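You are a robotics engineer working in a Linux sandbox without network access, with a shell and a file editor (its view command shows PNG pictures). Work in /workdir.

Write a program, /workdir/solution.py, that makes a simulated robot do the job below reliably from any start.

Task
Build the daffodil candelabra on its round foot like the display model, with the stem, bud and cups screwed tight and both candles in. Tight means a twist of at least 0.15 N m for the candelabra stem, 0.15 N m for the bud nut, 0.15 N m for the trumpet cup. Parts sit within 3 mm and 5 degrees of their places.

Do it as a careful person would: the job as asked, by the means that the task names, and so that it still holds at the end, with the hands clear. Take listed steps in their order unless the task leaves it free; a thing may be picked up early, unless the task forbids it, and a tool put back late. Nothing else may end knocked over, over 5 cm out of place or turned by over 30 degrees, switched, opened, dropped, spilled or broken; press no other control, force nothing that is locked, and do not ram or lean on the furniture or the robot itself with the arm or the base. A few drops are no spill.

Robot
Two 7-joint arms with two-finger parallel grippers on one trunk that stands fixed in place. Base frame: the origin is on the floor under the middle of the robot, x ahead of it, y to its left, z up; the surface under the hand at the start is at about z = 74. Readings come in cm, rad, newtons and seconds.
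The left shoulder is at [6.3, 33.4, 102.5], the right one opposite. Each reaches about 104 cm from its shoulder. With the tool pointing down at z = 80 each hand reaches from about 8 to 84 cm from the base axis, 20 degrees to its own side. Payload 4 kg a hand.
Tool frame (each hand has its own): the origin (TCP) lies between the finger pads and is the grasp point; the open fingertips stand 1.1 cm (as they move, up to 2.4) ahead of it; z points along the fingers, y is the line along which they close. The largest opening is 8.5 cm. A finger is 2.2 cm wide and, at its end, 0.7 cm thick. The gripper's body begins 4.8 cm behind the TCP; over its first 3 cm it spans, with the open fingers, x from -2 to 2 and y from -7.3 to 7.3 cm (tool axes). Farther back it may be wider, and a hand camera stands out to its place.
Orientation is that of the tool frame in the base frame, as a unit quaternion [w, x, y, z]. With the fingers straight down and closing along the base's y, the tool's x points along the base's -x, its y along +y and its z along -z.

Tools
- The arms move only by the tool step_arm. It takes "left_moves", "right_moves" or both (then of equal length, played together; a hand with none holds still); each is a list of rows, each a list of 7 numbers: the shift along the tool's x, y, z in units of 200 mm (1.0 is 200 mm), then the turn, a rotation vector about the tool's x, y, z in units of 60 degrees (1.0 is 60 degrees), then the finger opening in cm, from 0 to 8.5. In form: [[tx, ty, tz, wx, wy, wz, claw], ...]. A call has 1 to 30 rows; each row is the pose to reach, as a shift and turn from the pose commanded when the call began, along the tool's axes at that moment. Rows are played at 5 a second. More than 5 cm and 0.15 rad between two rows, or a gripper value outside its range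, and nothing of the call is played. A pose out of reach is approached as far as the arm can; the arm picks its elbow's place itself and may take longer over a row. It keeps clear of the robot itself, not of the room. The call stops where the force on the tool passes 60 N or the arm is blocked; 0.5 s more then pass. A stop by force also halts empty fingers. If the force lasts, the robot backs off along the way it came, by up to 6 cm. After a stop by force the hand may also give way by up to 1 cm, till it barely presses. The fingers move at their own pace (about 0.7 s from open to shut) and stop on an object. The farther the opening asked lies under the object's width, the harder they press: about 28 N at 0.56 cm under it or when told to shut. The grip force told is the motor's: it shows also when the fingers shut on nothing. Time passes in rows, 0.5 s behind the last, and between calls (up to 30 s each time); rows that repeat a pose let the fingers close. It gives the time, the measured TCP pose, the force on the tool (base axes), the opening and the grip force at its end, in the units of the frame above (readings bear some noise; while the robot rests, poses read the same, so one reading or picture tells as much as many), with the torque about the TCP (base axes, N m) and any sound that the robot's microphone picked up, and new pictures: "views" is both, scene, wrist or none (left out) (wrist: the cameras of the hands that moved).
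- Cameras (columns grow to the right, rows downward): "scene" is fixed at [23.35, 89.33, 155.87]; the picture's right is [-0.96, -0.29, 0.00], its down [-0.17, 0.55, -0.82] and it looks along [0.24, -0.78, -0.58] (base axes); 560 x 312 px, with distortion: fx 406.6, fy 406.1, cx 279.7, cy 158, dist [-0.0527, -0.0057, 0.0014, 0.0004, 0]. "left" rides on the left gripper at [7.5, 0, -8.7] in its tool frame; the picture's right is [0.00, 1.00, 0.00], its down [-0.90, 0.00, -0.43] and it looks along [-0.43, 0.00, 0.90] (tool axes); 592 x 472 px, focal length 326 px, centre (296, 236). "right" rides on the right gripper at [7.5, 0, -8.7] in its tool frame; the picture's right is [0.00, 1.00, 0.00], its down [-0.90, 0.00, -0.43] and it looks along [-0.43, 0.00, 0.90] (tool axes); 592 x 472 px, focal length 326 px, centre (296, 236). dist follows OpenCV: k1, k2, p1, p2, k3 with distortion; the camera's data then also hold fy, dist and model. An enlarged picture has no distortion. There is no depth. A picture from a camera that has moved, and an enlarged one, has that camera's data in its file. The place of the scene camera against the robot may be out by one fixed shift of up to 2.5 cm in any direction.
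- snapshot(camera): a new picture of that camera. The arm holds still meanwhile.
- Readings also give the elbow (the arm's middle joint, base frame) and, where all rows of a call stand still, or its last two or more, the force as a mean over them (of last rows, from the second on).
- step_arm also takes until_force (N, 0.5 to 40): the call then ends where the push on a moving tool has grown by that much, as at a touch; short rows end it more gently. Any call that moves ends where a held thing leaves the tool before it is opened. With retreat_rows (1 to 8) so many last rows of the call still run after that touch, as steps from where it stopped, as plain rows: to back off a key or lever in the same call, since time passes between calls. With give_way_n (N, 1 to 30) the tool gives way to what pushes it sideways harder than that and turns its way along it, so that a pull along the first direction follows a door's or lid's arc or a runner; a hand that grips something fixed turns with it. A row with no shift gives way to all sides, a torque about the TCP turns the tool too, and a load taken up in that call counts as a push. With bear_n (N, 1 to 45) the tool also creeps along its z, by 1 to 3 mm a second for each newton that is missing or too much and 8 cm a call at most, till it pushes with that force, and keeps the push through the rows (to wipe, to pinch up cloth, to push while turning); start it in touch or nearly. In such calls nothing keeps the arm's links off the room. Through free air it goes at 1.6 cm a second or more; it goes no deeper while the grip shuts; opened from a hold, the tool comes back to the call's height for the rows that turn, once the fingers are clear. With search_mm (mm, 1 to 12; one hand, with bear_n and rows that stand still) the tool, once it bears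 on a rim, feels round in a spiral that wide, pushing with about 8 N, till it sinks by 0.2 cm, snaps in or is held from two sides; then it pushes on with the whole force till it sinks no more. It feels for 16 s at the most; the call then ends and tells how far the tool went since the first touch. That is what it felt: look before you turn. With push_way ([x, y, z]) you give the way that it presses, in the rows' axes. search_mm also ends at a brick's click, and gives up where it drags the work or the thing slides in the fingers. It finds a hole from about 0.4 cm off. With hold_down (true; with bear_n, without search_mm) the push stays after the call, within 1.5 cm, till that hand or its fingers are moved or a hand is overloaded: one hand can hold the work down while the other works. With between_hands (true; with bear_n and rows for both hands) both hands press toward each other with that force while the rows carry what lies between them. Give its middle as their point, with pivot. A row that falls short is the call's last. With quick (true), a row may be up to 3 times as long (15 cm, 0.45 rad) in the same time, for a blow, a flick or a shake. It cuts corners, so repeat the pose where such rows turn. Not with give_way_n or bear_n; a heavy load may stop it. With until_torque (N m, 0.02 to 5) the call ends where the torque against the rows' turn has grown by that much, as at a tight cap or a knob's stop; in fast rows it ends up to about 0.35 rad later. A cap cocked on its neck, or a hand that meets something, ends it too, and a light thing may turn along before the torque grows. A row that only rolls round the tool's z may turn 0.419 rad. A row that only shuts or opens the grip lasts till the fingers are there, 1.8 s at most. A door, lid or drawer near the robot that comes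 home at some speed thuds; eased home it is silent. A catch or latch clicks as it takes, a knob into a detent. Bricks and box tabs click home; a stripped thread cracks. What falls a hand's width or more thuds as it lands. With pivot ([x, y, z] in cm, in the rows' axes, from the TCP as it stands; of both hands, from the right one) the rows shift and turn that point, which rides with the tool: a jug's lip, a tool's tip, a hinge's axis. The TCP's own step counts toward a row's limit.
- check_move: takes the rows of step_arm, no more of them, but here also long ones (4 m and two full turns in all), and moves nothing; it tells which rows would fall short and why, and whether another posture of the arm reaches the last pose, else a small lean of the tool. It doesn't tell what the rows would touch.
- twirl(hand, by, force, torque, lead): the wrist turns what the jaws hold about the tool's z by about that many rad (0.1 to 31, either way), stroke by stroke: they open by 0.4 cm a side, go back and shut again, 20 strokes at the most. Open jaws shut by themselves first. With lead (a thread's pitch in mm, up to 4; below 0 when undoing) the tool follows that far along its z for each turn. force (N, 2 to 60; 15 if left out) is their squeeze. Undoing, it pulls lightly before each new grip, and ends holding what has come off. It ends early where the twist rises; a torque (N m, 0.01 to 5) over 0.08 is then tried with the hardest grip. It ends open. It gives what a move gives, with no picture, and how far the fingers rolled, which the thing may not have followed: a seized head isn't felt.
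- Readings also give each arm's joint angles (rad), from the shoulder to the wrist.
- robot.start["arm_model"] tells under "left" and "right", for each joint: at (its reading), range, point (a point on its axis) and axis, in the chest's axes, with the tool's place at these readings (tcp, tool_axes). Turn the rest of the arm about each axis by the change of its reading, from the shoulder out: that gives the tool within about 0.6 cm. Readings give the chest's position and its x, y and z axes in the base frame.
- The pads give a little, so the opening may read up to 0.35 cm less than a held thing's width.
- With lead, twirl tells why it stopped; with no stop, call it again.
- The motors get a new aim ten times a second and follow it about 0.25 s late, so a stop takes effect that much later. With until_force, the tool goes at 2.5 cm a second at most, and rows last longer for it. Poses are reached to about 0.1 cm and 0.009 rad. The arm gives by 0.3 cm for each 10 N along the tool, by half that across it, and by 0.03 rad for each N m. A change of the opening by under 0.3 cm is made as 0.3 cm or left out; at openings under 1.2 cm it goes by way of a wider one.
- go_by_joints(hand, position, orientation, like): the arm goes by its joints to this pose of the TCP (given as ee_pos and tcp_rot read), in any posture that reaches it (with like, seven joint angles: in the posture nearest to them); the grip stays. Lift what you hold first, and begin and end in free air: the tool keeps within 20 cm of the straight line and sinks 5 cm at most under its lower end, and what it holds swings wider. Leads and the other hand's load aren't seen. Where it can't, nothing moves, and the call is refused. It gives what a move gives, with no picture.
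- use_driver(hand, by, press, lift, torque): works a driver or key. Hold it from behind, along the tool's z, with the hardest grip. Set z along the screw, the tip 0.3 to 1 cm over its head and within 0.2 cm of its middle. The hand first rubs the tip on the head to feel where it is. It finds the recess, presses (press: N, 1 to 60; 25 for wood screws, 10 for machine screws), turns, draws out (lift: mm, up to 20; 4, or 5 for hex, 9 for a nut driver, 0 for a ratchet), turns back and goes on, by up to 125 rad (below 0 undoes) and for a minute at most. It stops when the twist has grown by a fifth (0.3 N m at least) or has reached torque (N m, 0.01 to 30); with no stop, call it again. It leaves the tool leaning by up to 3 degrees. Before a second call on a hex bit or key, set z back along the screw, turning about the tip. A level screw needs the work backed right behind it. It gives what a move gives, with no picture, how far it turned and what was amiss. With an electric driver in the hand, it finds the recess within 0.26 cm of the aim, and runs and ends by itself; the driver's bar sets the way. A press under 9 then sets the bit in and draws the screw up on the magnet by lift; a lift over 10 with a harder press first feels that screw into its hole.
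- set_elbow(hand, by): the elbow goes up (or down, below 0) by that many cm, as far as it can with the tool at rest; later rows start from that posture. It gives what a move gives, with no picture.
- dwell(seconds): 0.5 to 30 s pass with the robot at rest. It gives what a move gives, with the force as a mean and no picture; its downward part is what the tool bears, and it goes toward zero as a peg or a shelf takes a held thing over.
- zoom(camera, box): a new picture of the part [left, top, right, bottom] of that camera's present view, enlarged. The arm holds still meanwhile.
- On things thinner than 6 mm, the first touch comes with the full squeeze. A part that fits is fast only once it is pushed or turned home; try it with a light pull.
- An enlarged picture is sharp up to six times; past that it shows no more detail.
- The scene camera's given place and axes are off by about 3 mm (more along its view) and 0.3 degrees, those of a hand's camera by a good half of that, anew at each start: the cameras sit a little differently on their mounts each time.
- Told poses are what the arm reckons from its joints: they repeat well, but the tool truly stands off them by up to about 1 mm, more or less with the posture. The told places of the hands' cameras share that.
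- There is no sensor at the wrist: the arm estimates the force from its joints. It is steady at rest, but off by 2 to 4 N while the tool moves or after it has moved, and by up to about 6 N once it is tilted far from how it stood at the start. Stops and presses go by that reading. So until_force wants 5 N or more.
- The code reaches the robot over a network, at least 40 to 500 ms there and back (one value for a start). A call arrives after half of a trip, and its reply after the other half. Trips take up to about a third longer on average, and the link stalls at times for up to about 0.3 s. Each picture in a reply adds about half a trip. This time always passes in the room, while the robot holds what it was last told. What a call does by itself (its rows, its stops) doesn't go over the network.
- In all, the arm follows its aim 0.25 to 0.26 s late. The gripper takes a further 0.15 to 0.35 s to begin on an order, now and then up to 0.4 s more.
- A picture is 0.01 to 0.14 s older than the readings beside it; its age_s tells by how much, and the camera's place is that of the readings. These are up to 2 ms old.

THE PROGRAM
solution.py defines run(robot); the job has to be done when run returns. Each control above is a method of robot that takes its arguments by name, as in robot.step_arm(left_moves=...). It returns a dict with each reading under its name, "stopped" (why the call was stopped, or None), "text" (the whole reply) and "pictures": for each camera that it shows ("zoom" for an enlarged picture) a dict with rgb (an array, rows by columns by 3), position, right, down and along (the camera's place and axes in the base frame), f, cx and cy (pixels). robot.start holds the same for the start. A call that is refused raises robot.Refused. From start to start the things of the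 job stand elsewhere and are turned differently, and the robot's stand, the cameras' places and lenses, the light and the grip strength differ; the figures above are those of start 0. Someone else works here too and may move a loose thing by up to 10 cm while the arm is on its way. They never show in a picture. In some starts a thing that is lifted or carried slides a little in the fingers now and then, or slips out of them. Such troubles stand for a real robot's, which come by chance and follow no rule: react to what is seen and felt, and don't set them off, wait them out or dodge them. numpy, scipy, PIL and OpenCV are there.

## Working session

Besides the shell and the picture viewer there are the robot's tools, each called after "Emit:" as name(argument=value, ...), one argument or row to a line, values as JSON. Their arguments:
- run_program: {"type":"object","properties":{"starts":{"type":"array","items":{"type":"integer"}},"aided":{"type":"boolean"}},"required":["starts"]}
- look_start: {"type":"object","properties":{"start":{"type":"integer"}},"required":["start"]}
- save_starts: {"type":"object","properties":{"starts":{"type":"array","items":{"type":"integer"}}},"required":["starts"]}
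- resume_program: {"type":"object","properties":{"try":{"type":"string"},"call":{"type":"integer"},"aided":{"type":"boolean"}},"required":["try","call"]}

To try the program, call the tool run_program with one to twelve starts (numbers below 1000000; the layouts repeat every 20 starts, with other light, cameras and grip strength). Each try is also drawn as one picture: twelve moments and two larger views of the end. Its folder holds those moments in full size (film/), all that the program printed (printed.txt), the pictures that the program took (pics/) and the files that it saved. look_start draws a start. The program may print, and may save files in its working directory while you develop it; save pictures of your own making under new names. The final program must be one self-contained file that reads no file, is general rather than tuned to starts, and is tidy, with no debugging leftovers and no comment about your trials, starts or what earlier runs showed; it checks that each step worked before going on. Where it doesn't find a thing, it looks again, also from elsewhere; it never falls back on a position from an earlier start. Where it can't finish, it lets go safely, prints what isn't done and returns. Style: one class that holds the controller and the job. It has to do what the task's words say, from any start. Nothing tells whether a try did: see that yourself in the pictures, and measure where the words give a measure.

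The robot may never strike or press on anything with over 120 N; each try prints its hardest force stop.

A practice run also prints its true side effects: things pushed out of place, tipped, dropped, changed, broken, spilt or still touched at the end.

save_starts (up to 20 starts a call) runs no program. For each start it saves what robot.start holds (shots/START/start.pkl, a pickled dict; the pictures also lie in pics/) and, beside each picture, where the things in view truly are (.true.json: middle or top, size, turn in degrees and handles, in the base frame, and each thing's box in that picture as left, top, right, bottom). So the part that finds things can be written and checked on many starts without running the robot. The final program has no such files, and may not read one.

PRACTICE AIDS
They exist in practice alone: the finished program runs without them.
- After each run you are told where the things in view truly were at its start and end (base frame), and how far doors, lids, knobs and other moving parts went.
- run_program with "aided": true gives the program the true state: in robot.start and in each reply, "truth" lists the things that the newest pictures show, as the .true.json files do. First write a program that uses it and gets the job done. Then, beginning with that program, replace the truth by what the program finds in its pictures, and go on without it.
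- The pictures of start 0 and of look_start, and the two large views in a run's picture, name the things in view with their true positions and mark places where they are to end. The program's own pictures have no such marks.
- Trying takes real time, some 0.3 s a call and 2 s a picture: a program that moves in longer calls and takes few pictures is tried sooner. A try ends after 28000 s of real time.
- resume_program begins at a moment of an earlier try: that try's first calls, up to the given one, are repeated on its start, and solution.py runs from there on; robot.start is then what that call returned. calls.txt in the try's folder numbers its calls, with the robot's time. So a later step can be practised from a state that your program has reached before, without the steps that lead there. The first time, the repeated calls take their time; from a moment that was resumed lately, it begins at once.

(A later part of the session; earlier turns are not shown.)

Emit:
run_program(
  starts=[224,225,227,228,230,231,234,236,237,238],
)

```text
start 224: the program ran to its end; ended at 1415 s after 890 calls; force stops 0; side effects: none; picture: runs/039_start224/film.png
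truly, at the start (base frame, cm): candelabra foot middle [51.9, 2.2, 76.3], turned 95.0 degrees; leaf collar middle [35.4, 25.9, 77.5], turned -45.0 degrees; candelabra arm middle [41.3, 32.4, 78.6], turned -79.0 degrees; petal ring middle [29.8, -4.3, 77.0], turned -94.0 degrees; lilac candle middle [56.4, -10.7, 79.8], turned -98.0 degrees; petal ring middle [29.1, -13.8, 77.0], turned -94.0 degrees; lilac candle middle [55.5, -17.2, 79.8], turned -98.0 degrees; candelabra stem middle [30.6, 37.9, 80.8], turned -79.0 degrees; bud nut middle [46.6, -16.6, 75.3], turned -69.0 degrees; trumpet cup middle [23.1, -21.5, 75.9], turned -100.0 degrees; trumpet cup middle [36.8, 7.1, 75.9], turned 73.0 degrees; candle block middle [55.9, -14.0, 75.3], turned -98.0 degrees; parts board middle [33.8, -11.7, 75.5], turned -94.0 degrees; parts board middle [36.9, 31.5, 76.4], turned -79.0 degrees; finished display model middle [70.1, -0.9, 92.1], turned -78.0 degrees; display riser middle [70.1, -0.9, 76.5], turned -78.0 degrees
truly, at the end (base frame, cm): candelabra foot middle [52.1, 1.2, 76.3], turned 93.0 degrees; leaf collar middle [52.1, 1.2, 78.5], turned -47.0 degrees; candelabra arm middle [52.2, 1.3, 87.1], turned -44.0 degrees; petal ring middle [46.5, 6.9, 88.7], turned -104.0 degrees; lilac candle middle [58.0, -4.3, 95.1], turned -98.0 degrees; petal ring middle [57.9, -4.2, 88.7], turned 16.0 degrees; lilac candle middle [46.4, 6.9, 95.1], turned -62.0 degrees; candelabra stem middle [52.1, 1.2, 83.2], turned 168.0 degrees; bud nut middle [52.1, 1.2, 89.8], turned -58.0 degrees; trumpet cup middle [46.4, 6.8, 90.7], turned -155.0 degrees; trumpet cup middle [58.0, -4.2, 90.7], turned 90.0 degrees; parts board middle [36.9, 31.5, 76.4], turned -79.0 degrees
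stem: tightened with 0.28 N m
bud: tightened with 0.38 N m
cup 1: tightened with 0.28 N m
cup 2: tightened with 0.41 N m
The candelabra is built.

start 225: the program ran to its end; ended at 1821 s after 988 calls; force stops 0; side effects: none; picture: runs/039_start225/film.png
truly, at the start (base frame, cm): candelabra foot middle [39.3, 12.2, 76.3], turned 86.0 degrees; leaf collar middle [37.2, 50.4, 76.1], turned -166.0 degrees; candelabra arm middle [43.8, 36.3, 78.6], turned -90.0 degrees; petal ring middle [40.4, -1.8, 77.0], turned -94.0 degrees; lilac candle middle [60.1, -2.5, 79.8], turned -58.0 degrees; petal ring middle [39.8, -11.3, 77.0], turned -94.0 degrees; lilac candle middle [63.6, -8.1, 79.8], turned -58.0 degrees; candelabra stem middle [34.3, 43.8, 80.8], turned -90.0 degrees; bud nut middle [48.4, -22.6, 75.3], turned -76.0 degrees; trumpet cup middle [58.1, 6.8, 75.9], turned -136.0 degrees; trumpet cup middle [33.0, -14.8, 75.9], turned -148.0 degrees; finished display model middle [75.1, 19.9, 92.1], turned -107.0 degrees; parts board middle [44.5, -9.1, 75.5], turned -94.0 degrees; parts board middle [39.3, 36.3, 76.4], turned -90.0 degrees; candle block middle [61.8, -5.3, 75.3], turned -58.0 degrees; display riser middle [75.1, 19.9, 76.5], turned -107.0 degrees
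truly, at the end (base frame, cm): candelabra foot middle [39.2, 12.2, 76.3], turned 84.0 degrees; leaf collar middle [39.1, 12.2, 78.5], turned 177.0 degrees; candelabra arm middle [39.2, 12.2, 87.1], turned 177.0 degrees; petal ring middle [31.2, 12.6, 88.7], turned -63.0 degrees; lilac candle middle [31.2, 12.6, 95.1], turned -57.0 degrees; petal ring middle [47.1, 11.8, 88.7], turned -63.0 degrees; lilac candle middle [47.2, 11.8, 95.1], turned -37.0 degrees; candelabra stem middle [39.2, 12.2, 83.2], turned -165.0 degrees; bud nut middle [39.2, 12.2, 89.8], turned -176.0 degrees; trumpet cup middle [47.1, 11.8, 90.7], turned -165.0 degrees; trumpet cup middle [31.2, 12.6, 90.7], turned 165.0 degrees; parts board middle [39.3, 36.3, 76.4], turned -90.0 degrees; finished display model middle [75.1, 19.9, 92.1], turned -107.0 degrees
bud: it slipped out of the fingers
stem: tightened with 0.28 N m
bud: tightened with 0.28 N m
cup 1: tightened with 0.34 N m
cup 2: tightened with 0.41 N m
The candelabra is built.

start 227: the program ran to its end; ended at 1353 s after 908 calls; force stops 0; side effects: none; picture: runs/039_start227/film.png
truly, at the start (base frame, cm): candelabra foot middle [45.0, -1.6, 76.3], turned -29.0 degrees; candelabra arm middle [39.4, 20.5, 78.6], turned -105.0 degrees; petal ring middle [34.5, -22.0, 77.0], turned -90.0 degrees; lilac candle middle [60.4, -13.4, 79.8], turned -84.0 degrees; petal ring middle [34.5, -31.5, 77.0], turned -90.0 degrees; lilac candle middle [61.1, -19.9, 79.8], turned -84.0 degrees; candelabra stem middle [32.2, 30.1, 80.8], turned -105.0 degrees; bud nut middle [47.1, -31.3, 76.7], turned 151.0 degrees; trumpet cup middle [57.3, 3.1, 75.9], turned 11.0 degrees; trumpet cup middle [27.5, -20.2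, 75.9], turned -4.0 degrees; finished display model middle [72.7, -4.5, 92.1], turned -90.0 degrees; parts board middle [35.1, 21.6, 76.4], turned -105.0 degrees; parts board middle [39.0, -29.0, 75.5], turned -90.0 degrees; display riser middle [72.7, -4.5, 76.5], turned -90.0 degrees; candle block middle [60.7, -16.7, 75.3], turned -84.0 degrees
truly, at the end (base frame, cm): candelabra foot middle [44.9, -1.6, 76.3], turned -30.0 degrees; leaf collar middle [45.0, -1.6, 78.5], turned -17.0 degrees; candelabra arm middle [44.9, -1.6, 87.1], turned -15.0 degrees; petal ring middle [37.2, 0.5, 88.7], turned -16.0 degrees; lilac candle middle [37.2, 0.6, 95.1], turned -110.0 degrees; petal ring middle [52.6, -3.7, 88.7], turned -136.0 degrees; lilac candle middle [52.6, -3.7, 95.1], turned -63.0 degrees; candelabra stem middle [44.9, -1.6, 83.2], turned -163.0 degrees; bud nut middle [44.9, -1.6, 89.8], turned -171.0 degrees; trumpet cup middle [37.2, 0.6, 90.7], turned -58.0 degrees; trumpet cup middle [52.6, -3.7, 90.7], turned -39.0 degrees; parts board middle [39.0, -29.0, 75.5], turned -90.0 degrees
stem: tightened with 0.23 N m
bud: tightened with 0.28 N m
cup 1: tightened with 0.40 N m
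cup 2: tightened with 0.39 N m
The candelabra is built.

start 228: the program ran to its end; ended at 1465 s after 974 calls; force stops 0; side effects: none; picture: runs/039_start228/film.png
truly, at the start (base frame, cm): candelabra foot middle [59.0, 14.6, 76.3], turned -171.0 degrees; leaf collar middle [27.7, -3.2, 76.1], turned -150.0 degrees; candelabra arm middle [43.1, 16.9, 78.6], turned -93.0 degrees; petal ring middle [26.4, -20.8, 77.0], turned -78.0 degrees; lilac candle middle [49.2, -22.7, 79.8], turned -80.0 degrees; petal ring middle [28.4, -30.1, 77.0], turned -78.0 degrees; lilac candle middle [50.3, -29.2, 79.8], turned -80.0 degrees; candelabra stem middle [34.1, 24.9, 80.8], turned -93.0 degrees; bud nut middle [50.0, -37.1, 75.2], turned 86.0 degrees; trumpet cup middle [50.3, -5.8, 75.9], turned -11.0 degrees; trumpet cup middle [53.2, -11.7, 75.9], turned -67.0 degrees; candle block middle [49.7, -25.9, 75.3], turned -80.0 degrees; finished display model middle [69.7, -15.7, 92.1], turned -90.0 degrees; parts board middle [32.3, -26.7, 75.5], turned -78.0 degrees; parts board middle [38.7, 17.2, 76.4], turned -93.0 degrees; display riser middle [69.7, -15.7, 76.5], turned -90.0 degrees
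truly, at the end (base frame, cm): candelabra foot middle [59.9, 15.5, 76.3], turned -174.0 degrees; leaf collar middle [60.0, 15.5, 78.5], turned 175.0 degrees; candelabra arm middle [59.9, 15.5, 87.1], turned -6.0 degrees; petal ring middle [52.0, 16.4, 88.7], turned -7.0 degrees; lilac candle middle [67.9, 14.6, 95.1], turned -38.0 degrees; petal ring middle [67.9, 14.7, 88.7], turned 53.0 degrees; lilac candle middle [51.9, 16.4, 95.1], turned -49.0 degrees; candelabra stem middle [59.9, 15.5, 83.2], turned -51.0 degrees; bud nut middle [59.9, 15.5, 89.8], turned 29.0 degrees; trumpet cup middle [67.8, 14.7, 90.7], turned -9.0 degrees; trumpet cup middle [51.9, 16.4, 90.7], turned -67.0 degrees; candle block middle [49.7, -25.9, 75.3], turned -80.0 degrees; finished display model middle [69.7, -15.7, 92.1], turned -90.0 degrees
stem: tightened with 0.27 N m
bud: tightened with 0.27 N m
cup 1: tightened with 0.41 N m
cup 2: tightened with 0.36 N m
The candelabra is built.

start 230: the program ran to its end; ended at 1442 s after 983 calls; force stops 0; side effects: none; picture: runs/039_start230/film.png
truly, at the start (base frame, cm): candelabra foot middle [49.9, 0.8, 76.3], turned -80.0 degrees; leaf collar middle [70.0, 30.6, 76.1], turned 31.0 degrees; candelabra arm middle [61.2, 26.8, 78.6], turned -93.0 degrees; petal ring middle [42.6, -16.1, 77.0], turned -90.0 degrees; lilac candle middle [63.4, -18.2, 79.8], turned -70.0 degrees; petal ring middle [42.6, -25.6, 77.0], turned -90.0 degrees; lilac candle middle [65.6, -24.4, 79.8], turned -70.0 degrees; candelabra stem middle [52.2, 34.8, 80.8], turned -93.0 degrees; bud nut middle [65.4, -10.6, 75.2], turned -108.0 degrees; trumpet cup middle [53.0, -6.9, 75.4], turned -18.0 degrees; trumpet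 cup middle [69.0, -2.4, 75.9], turned 176.0 degrees; parts board middle [56.7, 27.0, 76.4], turned -93.0 degrees; parts board middle [47.1, -23.1, 75.5], turned -90.0 degrees; candle block middle [64.5, -21.3, 75.3], turned -70.0 degrees; finished display model middle [82.8, 1.7, 92.1], turned -82.0 degrees; display riser middle [82.8, 1.7, 76.5], turned -82.0 degrees
truly, at the end (base frame, cm): candelabra foot middle [49.9, 0.4, 76.3], turned -80.0 degrees; leaf collar middle [49.9, 0.3, 78.5], turned 13.0 degrees; candelabra arm middle [49.9, 0.3, 87.1], turned 14.0 degrees; petal ring middle [57.6, 2.3, 88.7], turned -106.0 degrees; lilac candle middle [57.7, 2.3, 95.1], turned -45.0 degrees; petal ring middle [42.2, -1.6, 88.7], turned -106.0 degrees; lilac candle middle [42.2, -1.6, 95.1], turned -45.0 degrees; candelabra stem middle [49.9, 0.4, 83.2], turned -151.0 degrees; bud nut middle [49.9, 0.4, 89.8], turned -97.0 degrees; trumpet cup middle [57.7, 2.3, 90.7], turned 135.0 degrees; trumpet cup middle [42.2, -1.6, 90.7], turned 174.0 degrees; parts board middle [56.7, 27.0, 76.4], turned -93.0 degrees; parts board middle [47.1, -23.1, 75.5], turned -90.0 degrees
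stem: tightened with 0.25 N m
bud: tightened with 0.33 N m
cup 1: tightened with 0.29 N m
cup 2: tightened with 0.30 N m
The candelabra is built.

start 231: the program ran to its end; ended at 197 s after 102 calls; force stops 0; side effects: none; picture: runs/039_start231/film.png
truly, at the start (base frame, cm): candelabra foot middle [34.7, 6.8, 76.3], turned -78.0 degrees; leaf collar middle [67.8, 6.3, 76.1], turned -69.0 degrees; candelabra arm middle [64.1, 22.9, 78.6], turned -76.0 degrees; petal ring middle [45.5, -19.6, 77.0], turned -88.0 degrees; lilac candle middle [70.3, -14.5, 79.8], turned -111.0 degrees; petal ring middle [45.8, -29.0, 77.0], turned -88.0 degrees; lilac candle middle [68.0, -20.7, 79.8], turned -111.0 degrees; candelabra stem middle [53.1, 27.9, 80.8], turned -76.0 degrees; bud nut middle [35.6, -17.2, 75.2], turned -107.0 degrees; trumpet cup middle [60.1, -8.8, 75.9], turned 94.0 degrees; trumpet cup middle [60.2, -1.1, 75.9], turned -20.0 degrees; parts board middle [50.2, -26.4, 75.5], turned -88.0 degrees; parts board middle [59.8, 21.8, 76.4], turned -76.0 degrees; candle block middle [69.1, -17.6, 75.3], turned -111.0 degrees; finished display model middle [82.8, -0.9, 92.1], turned -91.0 degrees
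truly, at the end (base frame, cm): candelabra foot middle [34.7, 6.8, 76.3], turned -78.0 degrees; leaf collar middle [67.8, 6.3, 76.1], turned -69.0 degrees; candelabra arm middle [64.1, 22.9, 78.6], turned -76.0 degrees; petal ring middle [45.5, -19.6, 77.0], turned -88.0 degrees; lilac candle middle [70.3, -14.5, 79.8], turned -111.0 degrees; petal ring middle [45.8, -29.0, 77.0], turned -88.0 degrees; lilac candle middle [68.0, -20.7, 79.8], turned -111.0 degrees; candelabra stem middle [53.1, 27.9, 80.8], turned -76.0 degrees; bud nut middle [35.6, -17.2, 75.2], turned -107.0 degrees; trumpet cup middle [60.1, -8.8, 75.9], turned 94.0 degrees; trumpet cup middle [60.2, -1.1, 75.9], turned -20.0 degrees; parts board middle [50.2, -26.4, 75.5], turned -88.0 degrees
Stopped: the bud is nowhere to be seen
Not done: collar, stem, arm, bud, petals 1, cup 1, petals 2, cup 2, candle 1, candle 2

start 234: the program ran to its end; ended at 1461 s after 955 calls; force stops 0; side effects: none; picture: runs/039_start234/film.png
truly, at the start (base frame, cm): candelabra foot middle [55.8, 3.8, 76.3], turned -178.0 degrees; leaf collar middle [39.4, -5.5, 76.1], turned -65.0 degrees; candelabra arm middle [50.6, 24.2, 78.6], turned -85.0 degrees; petal ring middle [39.6, -19.5, 77.0], turned -79.0 degrees; lilac candle middle [63.0, -18.8, 79.8], turned -85.0 degrees; petal ring middle [41.3, -28.8, 77.0], turned -79.0 degrees; lilac candle middle [63.6, -25.4, 79.8], turned -85.0 degrees; candelabra stem middle [40.5, 30.9, 80.8], turned -85.0 degrees; bud nut middle [60.1, -10.2, 75.2], turned -87.0 degrees; trumpet cup middle [49.9, -32.9, 77.3], turned -28.0 degrees; trumpet cup middle [36.6, 6.2, 75.9], turned -129.0 degrees; parts board middle [46.1, 23.8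, 76.4], turned -85.0 degrees; parts board middle [45.3, -25.6, 75.5], turned -79.0 degrees; candle block middle [63.3, -22.1, 75.3], turned -85.0 degrees; finished display model middle [77.4, -0.3, 92.1], turned -94.0 degrees
truly, at the end (base frame, cm): candelabra foot middle [56.2, 4.5, 76.3], turned 180.0 degrees; leaf collar middle [56.2, 4.5, 78.5], turned -3.0 degrees; candelabra arm middle [56.2, 4.5, 87.1], turned -6.0 degrees; petal ring middle [64.2, 3.8, 88.7], turned -66.0 degrees; lilac candle middle [64.2, 3.7, 95.1], turned -51.0 degrees; petal ring middle [48.2, 5.3, 88.7], turned -66.0 degrees; lilac candle middle [48.3, 5.4, 95.1], turned -44.0 degrees; candelabra stem middle [56.2, 4.5, 83.2], turned -123.0 degrees; bud nut middle [56.2, 4.5, 89.8], turned 35.0 degrees; trumpet cup middle [64.2, 3.7, 90.7], turned 3.0 degrees; trumpet cup middle [48.3, 5.4, 90.7], turned -148.0 degrees; parts board middle [45.3, -25.6, 75.5], turned -79.0 degrees; parts board middle [46.1, 23.8, 76.4], turned -85.0 degrees
stem: tightened with 0.21 N m
bud: tightened with 0.21 N m
cup 1: tightened with 0.39 N m
cup 2: tightened with 0.33 N m
The candelabra is built.

start 236: the program ran to its end; ended at 1417 s after 935 calls; force stops 0; side effects: none; picture: runs/039_start236/film.png
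truly, at the start (base frame, cm): candelabra foot middle [59.0, -4.0, 76.3], turned 60.0 degrees; leaf collar middle [37.5, 22.2, 76.1], turned -150.0 degrees; candelabra arm middle [53.6, 25.8, 78.6], turned -78.0 degrees; petal ring middle [39.5, -22.0, 77.0], turned -90.0 degrees; lilac candle middle [59.7, -19.0, 79.8], turned -105.0 degrees; petal ring middle [39.5, -31.5, 77.0], turned -90.0 degrees; lilac candle middle [58.1, -25.4, 79.8], turned -105.0 degrees; candelabra stem middle [42.8, 31.2, 80.8], turned -78.0 degrees; bud nut middle [52.3, -34.2, 76.7], turned -131.0 degrees; trumpet cup middle [33.0, -31.3, 75.9], turned 173.0 degrees; trumpet cup middle [36.7, -3.8, 75.9], turned -162.0 degrees; parts board middle [44.0, -29.0, 75.5], turned -90.0 degrees; candle block middle [58.9, -22.2, 75.3], turned -105.0 degrees; parts board middle [49.2, 24.9, 76.4], turned -78.0 degrees; finished display model middle [75.9, -8.5, 92.1], turned -86.0 degrees; display riser middle [75.9, -8.5, 76.5], turned -86.0 degrees
truly, at the end (base frame, cm): candelabra foot middle [59.2, -5.0, 76.3], turned 59.0 degrees; leaf collar middle [59.3, -5.0, 78.5], turned 133.0 degrees; candelabra arm middle [59.3, -5.0, 87.1], turned -45.0 degrees; petal ring middle [65.0, -10.7, 88.7], turned 14.0 degrees; lilac candle middle [53.7, 0.7, 95.1], turned -92.0 degrees; petal ring middle [53.7, 0.7, 88.7], turned -105.0 degrees; lilac candle middle [64.9, -10.7, 95.1], turned -84.0 degrees; candelabra stem middle [59.2, -5.0, 83.2], turned -130.0 degrees; bud nut middle [59.2, -5.0, 89.8], turned -92.0 degrees; trumpet cup middle [53.7, 0.7, 90.7], turned 74.0 degrees; trumpet cup middle [64.9, -10.7, 90.7], turned -140.0 degrees; parts board middle [44.0, -29.0, 75.5],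 turned -90.0 degrees; parts board middle [49.2, 24.9, 76.4], turned -78.0 degrees; candle block middle [58.9, -22.2, 75.3], turned -105.0 degrees
stem: tightened with 0.24 N m
bud: tightened with 0.27 N m
cup 1: tightened with 0.41 N m
cup 2: tightened with 0.41 N m
The candelabra is built.

start 237: the program ran to its end; ended at 1683 s after 964 calls; force stops 0; side effects: none; picture: runs/039_start237/film.png
truly, at the start (base frame, cm): candelabra foot middle [49.5, -7.5, 76.3], turned -89.0 degrees; leaf collar middle [48.1, 27.0, 76.1], turned -137.0 degrees; candelabra arm middle [40.1, 21.7, 78.6], turned -94.0 degrees; petal ring middle [40.7, -20.6, 77.0], turned -87.0 degrees; lilac candle middle [60.2, -18.4, 79.8], turned -89.0 degrees; petal ring middle [41.1, -30.1, 77.0], turned -87.0 degrees; lilac candle middle [60.3, -25.0, 79.8], turned -89.0 degrees; candelabra stem middle [31.1, 29.8, 80.8], turned -94.0 degrees; bud nut middle [60.7, -5.2, 75.2], turned -162.0 degrees; trumpet cup middle [67.1, -19.9, 75.9], turned 96.0 degrees; trumpet cup middle [32.4, -21.8, 75.9], turned -163.0 degrees; parts board middle [45.5, -27.3, 75.5], turned -87.0 degrees; candle block middle [60.3, -21.7, 75.3], turned -89.0 degrees; parts board middle [35.6, 21.9, 76.4], turned -94.0 degrees; finished display model middle [75.1, 3.1, 92.1], turned -108.0 degrees
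truly, at the end (base frame, cm): candelabra foot middle [49.5, -8.7, 76.3], turned -89.0 degrees; leaf collar middle [49.5, -8.7, 78.5], turned 178.0 degrees; candelabra arm middle [49.5, -8.7, 87.1], turned -4.0 degrees; petal ring middle [57.5, -9.2, 88.7], turned -64.0 degrees; petal ring middle [41.6, -8.2, 88.7], turned -123.0 degrees; lilac candle middle [41.5, -8.2, 95.1], turned -53.0 degrees; candelabra stem middle [49.5, -8.7, 83.2], turned -149.0 degrees; bud nut middle [49.5, -8.7, 89.8], turned 69.0 degrees; trumpet cup middle [41.5, -8.2, 90.7], turned -175.0 degrees; parts board middle [45.5, -27.3, 75.5], turned -87.0 degrees
stem: tightened with 0.20 N m
bud: tightened with 0.25 N m
cup 1: tightened with 0.37 N m
cup 2: tightened with 0.33 N m
The candelabra is built.

start 238: the program ran to its end; ended at 1567 s after 997 calls; force stops 0; side effects: none; picture: runs/039_start238/film.png
truly, at the start (base frame, cm): candelabra foot middle [43.7, 15.2, 76.3], turned 169.0 degrees; leaf collar middle [35.4, 55.9, 76.1], turned 155.0 degrees; candelabra arm middle [49.4, 41.1, 78.6], turned -96.0 degrees; petal ring middle [45.1, -1.7, 77.0], turned -88.0 degrees; lilac candle middle [73.8, 7.7, 79.8], turned -100.0 degrees; petal ring middle [45.5, -11.2, 77.0], turned -88.0 degrees; lilac candle middle [72.6, 1.2, 79.8], turned -100.0 degrees; candelabra stem middle [40.7, 49.5, 80.8], turned -96.0 degrees; bud nut middle [65.3, -14.5, 75.2], turned -141.0 degrees; trumpet cup middle [50.8, -23.4, 75.9], turned 116.0 degrees; trumpet cup middle [37.5, -3.2, 75.9], turned 24.0 degrees; parts board middle [49.9, -8.5, 75.5], turned -88.0 degrees; parts board middle [45.0, 41.6, 76.4], turned -96.0 degrees; candle block middle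 [73.2, 4.5, 75.3], turned -100.0 degrees; finished display model middle [81.2, 27.0, 92.1], turned -88.0 degrees
truly, at the end (base frame, cm): candelabra foot middle [43.9, 16.3, 76.3], turned 170.0 degrees; leaf collar middle [43.9, 16.3, 78.5], turned -166.0 degrees; candelabra arm middle [43.9, 16.3, 87.1], turned -163.0 degrees; petal ring middle [36.2, 13.9, 88.7], turned -43.0 degrees; lilac candle middle [36.2, 13.9, 95.1], turned -106.0 degrees; petal ring middle [51.6, 18.6, 88.7], turned -43.0 degrees; lilac candle middle [51.5, 18.6, 95.1], turned -95.0 degrees; candelabra stem middle [43.9, 16.3, 83.2], turned -171.0 degrees; bud nut middle [43.9, 16.3, 89.8], turned 178.0 degrees; trumpet cup middle [36.2, 13.9, 90.7], turned 134.0 degrees; trumpet cup middle [51.5, 18.6, 90.7], turned 24.0 degrees; parts board middle [45.0, 41.6, 76.4], turned -96.0 degrees; finished display model middle [81.2, 27.0, 92.1], turned -88.0 degrees
stem: tightened with 0.27 N m
bud: tightened with 0.32 N m
cup 1: tightened with 0.42 N m
cup 2: tightened with 0.36 N m
The candelabra is built.
```

```bash
cd /workdir; cat runs/039_start231/printed.txt; ls runs/039_start231/pics | grep png | tr '\n' ' '; echo; cat runs/039_start231/calls.txt | cut -c1-150 | head -120; ls src dev
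```

```text
Stopped: the bud is nowhere to be seen
Not done: collar, stem, arm, bud, petals 1, cup 1, petals 2, cup 2, candle 1, candle 2
000_left.png 000_right.png 000_scene.png 003_zoom.png 004_zoom.png 005_right.png 009_zoom.png 010_zoom.png 011_left.png 014_zoom.png 015_zoom.png 016_left.png 020_zoom.png 021_zoom.png 022_left.png 025_right.png 036_zoom.png 040_zoom.png 043_zoom.png 047_zoom.png 051_right.png 054_zoom.png 055_zoom.png 056_left.png 060_zoom.png 061_zoom.png 062_left.png 066_zoom.png 067_zoom.png 068_left.png 071_right.png 078_zoom.png 081_zoom.png 085_right.png 090_right.png 094_right.png 097_zoom.png 098_zoom.png 099_left.png 102_zoom.png 103_zoom.png 104_left.png 111_zoom.png 115_zoom.png 
1 0.1 s check_move
2 3.0 s step_arm
3 3.1 s zoom
4 3.3 s zoom
5 3.5 s snapshot
6 3.7 s check_move
7 5.0 s step_arm
8 5.1 s zoom
9 5.2 s zoom
10 5.4 s snapshot
11 5.5 s check_move
12 8.6 s step_arm
13 8.7 s zoom
14 8.8 s zoom
15 9.0 s snapshot
16 9.1 s check_move
17 11.7 s step_arm
18 11.7 s zoom
19 11.8 s zoom
20 12.1 s snapshot
21 12.2 s check_move
22 14.7 s step_arm
23 14.7 s snapshot
24 44.8 s check_move
25 48.1 s step_arm
26 51.1 s go_by_joints
27 51.2 s check_move
28 54.6 s step_arm
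29 76.5 s check_move
30 80.0 s step_arm
31 80.0 s zoom
32 80.2 s check_move
33 81.7 s step_arm
34 81.7 s zoom
35 83.6 s check_move
36 85.9 s step_arm
37 86.0 s zoom
38 86.1 s check_move
39 88.2 s step_arm
40 88.3 s zoom
41 89.9 s check_move
42 93.4 s step_arm
43 93.4 s snapshot
44 93.6 s check_move
45 98.1 s step_arm
46 98.2 s zoom
47 98.3 s zoom
48 98.5 s snapshot
49 98.7 s check_move
50 102.4 s step_arm
51 102.4 s zoom
52 102.5 s zoom
53 102.8 s snapshot
54 102.9 s check_move
55 104.7 s step_arm
56 104.7 s zoom
57 104.8 s zoom
58 105.1 s snapshot
59 105.2 s check_move
60 106.9 s step_arm
61 107.0 s snapshot
62 128.0 s check_move
63 132.1 s step_arm
64 132.2 s check_move
65 134.7 s step_arm
66 134.8 s zoom
67 134.9 s check_move
68 136.2 s step_arm
69 136.3 s zoom
70 138.2 s check_move
71 142.8 s step_arm
72 142.8 s snapshot
73 142.9 s check_move
74 146.2 s step_arm
75 146.2 s check_move
76 149.1 s step_arm
77 149.2 s snapshot
78 149.3 s check_move
79 154.0 s step_arm
80 154.1 s snapshot
81 154.2 s check_move
82 156.7 s step_arm
83 156.8 s zoom
84 156.9 s zoom
85 157.1 s snapshot
86 157.3 s check_move
87 160.2 s step_arm
88 160.3 s zoom
89 160.4 s zoom
90 160.6 s snapshot
91 178.9 s check_move
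92 181.3 s step_arm
93 183.3 s go_by_joints
94 183.4 s check_move
95 187.3 s step_arm
96 187.4 s zoom
97 187.5 s check_move
98 188.9 s step_arm
99 188.9 s zoom
100 190.7 s check_move
101 194.7 s step_arm
102 197.4 s go_by_joints
dev:
G.pkl
MT.pkl
P.json
base0.py
chk_mount.py
ck.py
col.py
dbg1.py
dbg2.py
drops.py
e1.py
elb.py
fake.py
final.py
groups.py
job_aided.py
joint.py
layouts.py
lg.sh
logger.py
mk215.py
mkresume.py
mont.py
ov.py
pk.py
plotdrop.py
rect.py
redrop.py
res.py
shapes.py
skewfit.py
slips.py
solution_aided_v1.py
src_v1
stock0.pkl
stock1.pkl
stock10.pkl
stock11.pkl
stock12.pkl
stock13.pkl
stock14.pkl
stock15.pkl
stock16.pkl
stock17.pkl
stock18.pkl
stock19.pkl
stock2.pkl
stock3.pkl
stock4.pkl
stock5.pkl
stock6.pkl
stock7.pkl
stock8.pkl
stock9.pkl
sub.py
summ.py
t_asm.py
t_cup.py
t_elbow.py
t_flip.py
t_lying.py
t_match.py
t_search.py
t_slide.py
t_stock.py
tight.py
top.py
vis.py
yaws.py

src:
10_geometry.py
20_parts.py
30_vision.py
50_control.py
60_job.py
```

View /workdir/runs/039_start231/film.png

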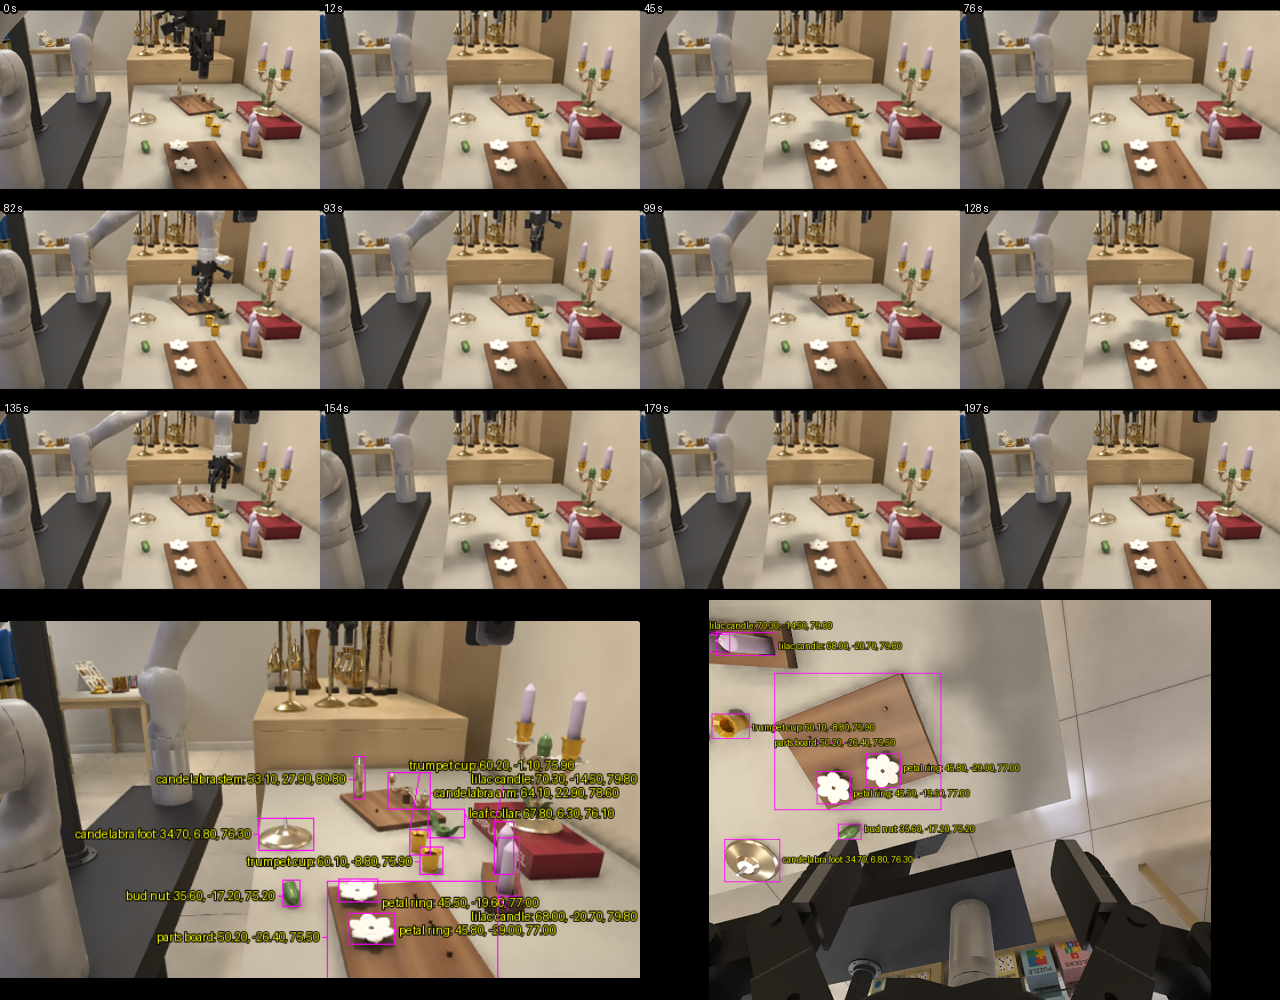

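View /workdir/runs/039_start237/film.png

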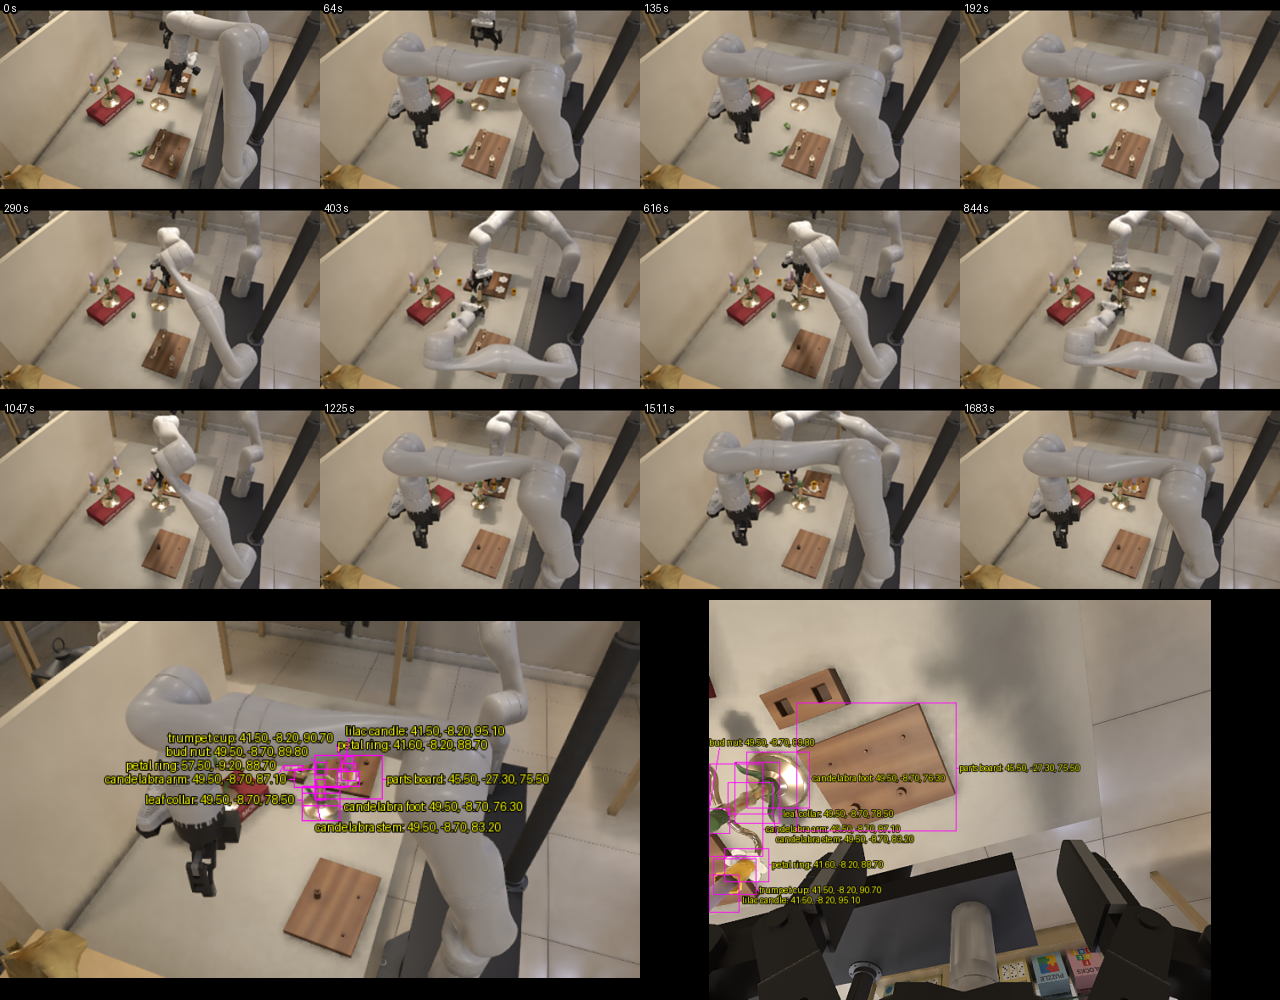

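```bash
cd /workdir; grep -n "def " src/30_vision.py src/60_job.py; grep -n "nowhere" src/*.py; cat dev/mont.py | head -30; ls runs/039_start237/pics | grep png | sort -n | tail -8; ls runs/038_start221/pics | grep png | sort -n | tail -8
```

```text
src/30_vision.py:5:def view_of(rgb, f, centre, frame, cover=(), tint=(0.08, -0.12)):
src/30_vision.py:15:def project(view, points):
src/30_vision.py:20:def in_picture(view, pixels, margin=3):
src/30_vision.py:24:def hidden(view, points, mesh, frame):
src/30_vision.py:42:def outline(view, mesh, frame, count=None):
src/30_vision.py:59:def uncovered(view, points, cover):
src/30_vision.py:70:def edge_strength(view, slope):
src/30_vision.py:74:def edges_across(view, pixels, normals, reach):
src/30_vision.py:88:def fit(views, mesh, frame, spread, pivot=(0, 0, 0), cover=(), near=None, reach=0.3, axes=None):
src/30_vision.py:137:def clues(view, colour, blur, cover):
src/30_vision.py:155:def read_off(view, maps, points, shifts):
src/30_vision.py:165:def rests_of(shape, step):
src/30_vision.py:176:def all_attitudes(shape, step):
src/30_vision.py:185:def grid_of(low, high, step):
src/30_vision.py:190:def search(views, shape, spots, rests, step, cover=()):
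src/30_vision.py:227:def distinct(found, shape, count):
src/60_job.py:2:    def take_stock(self):
src/60_job.py:30:    def stud_point(self, views, name):
src/60_job.py:39:    def measure_load(self, hand, *also):
src/60_job.py:67:    def seat(self, name):
src/60_job.py:74:    def seats(self, name):
src/60_job.py:79:    def inland(self, spot):
src/60_job.py:83:    def free_spots(self, name):
src/60_job.py:100:    def resting_places(self, name, tilt):
src/60_job.py:108:    def grips(self, name):
src/60_job.py:125:    def plan_pick(self, name, seats, hands=HANDS):
src/60_job.py:153:    def plan_put(self, hand, in_hand, width, seats, points, limit=np.inf):
src/60_job.py:167:    def imagine(self, poses):
src/60_job.py:173:    def ways_to_fetch(self, name, turn_round):
src/60_job.py:192:    def can_fetch(self, name, turn_round=True):
src/60_job.py:195:    def plan_fetch(self, name):
src/60_job.py:204:    def plan_slide(self, name):
src/60_job.py:225:    def holds(self, hand):
src/60_job.py:245:    def plan_screwing(self, name):
src/60_job.py:275:    def rehearse(self, foot, direction):
src/60_job.py:284:    def plan_direction(self, foot):
src/60_job.py:301:    def close_look(self, name, hand, yaw=None):
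src/60_job.py:305:    def stance_to_fetch(self, name):
src/60_job.py:311:    def pick(self, name, plan):
src/60_job.py:325:    def grasp(self, name, plan):
src/60_job.py:339:    def carry_inland(self, hand):
src/60_job.py:344:        def risk(shift):
src/60_job.py:359:    def choose_seat(self, hand, seats):
src/60_job.py:368:    def release(self, hand, frame):
src/60_job.py:374:    def set_down(self, hand):
src/60_job.py:384:    def slide_out(self, name):
src/60_job.py:399:    def hand_over(self, hand):
src/60_job.py:420:    def insert(self, hand):
src/60_job.py:428:        def over_seat(height):
src/60_job.py:431:        def entered():
src/60_job.py:452:    def near_seat(self, name):
src/60_job.py:458:    def bring(self, name):
src/60_job.py:476:    def locate(self, name):
src/60_job.py:480:    def height_on_seat(self, name):
src/60_job.py:499:    def hold_foot(self, hold):
src/60_job.py:506:    def check_hold(self, hold):
src/60_job.py:511:    def take_up_stance(self, name):
src/60_job.py:526:    def leave_stance(self, plan):
src/60_job.py:533:    def centre_on(self, name, plan):
src/60_job.py:544:    def stroke(self, hand, width, angle, lead=0.0, push=0.0):
src/60_job.py:562:    def screw(self, name):
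src/60_job.py:595:    def stand_up(self, name):
src/60_job.py:603:    def make_room(self, name):
src/60_job.py:618:    def install(self, name):
src/60_job.py:633:    def put_on(self, *names):
src/60_job.py:640:    def skew(self):
src/60_job.py:644:    def persist(self, work, name):
src/60_job.py:658:    def draw_back(self):
src/60_job.py:668:    def let_go(self):
src/60_job.py:681:    def build(self):
src/60_job.py:700:def run(robot):
src/50_control.py:540:        raise LookupError(f"the {name} is nowhere to be seen")
import cv2,numpy as np,sys
def mont(ims,cols,w=None):
    if w: ims=[cv2.resize(i,(w,int(i.shape[0]*w/i.shape[1])),interpolation=cv2.INTER_AREA if w<i.shape[1] else cv2.INTER_CUBIC) for i in ims]
    H=max(i.shape[0] for i in ims);W=max(i.shape[1] for i in ims)
    rows=(len(ims)+cols-1)//cols
    o=np.zeros((rows*H,cols*W,3),np.uint8)
    for k,i in enumerate(ims):
        r,c=divmod(k,cols); o[r*H:r*H+i.shape[0],c*W:c*W+i.shape[1]]=i
    return o
if __name__=='__main__':
    out=sys.argv[1];cols=int(sys.argv[2]);w=int(sys.argv[3])
    ims=[]
    for f in sys.argv[4:]:
        i=cv2.imread(f); cv2.putText(i,'/'.join(f.split('/')[-3:]).replace('pics/',''),(3,14),0,0.5,(0,255,255),1); ims.append(i)
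    cv2.imwrite(out,mont(ims,cols,w or None))
1007_zoom.png
1008_right.png
1011_zoom.png
1012_right.png
1015_zoom.png
1016_right.png
1019_zoom.png
1020_right.png
974_zoom.png
975_right.png
979_zoom.png
980_right.png
983_zoom.png
984_right.png
987_zoom.png
988_right.png
```

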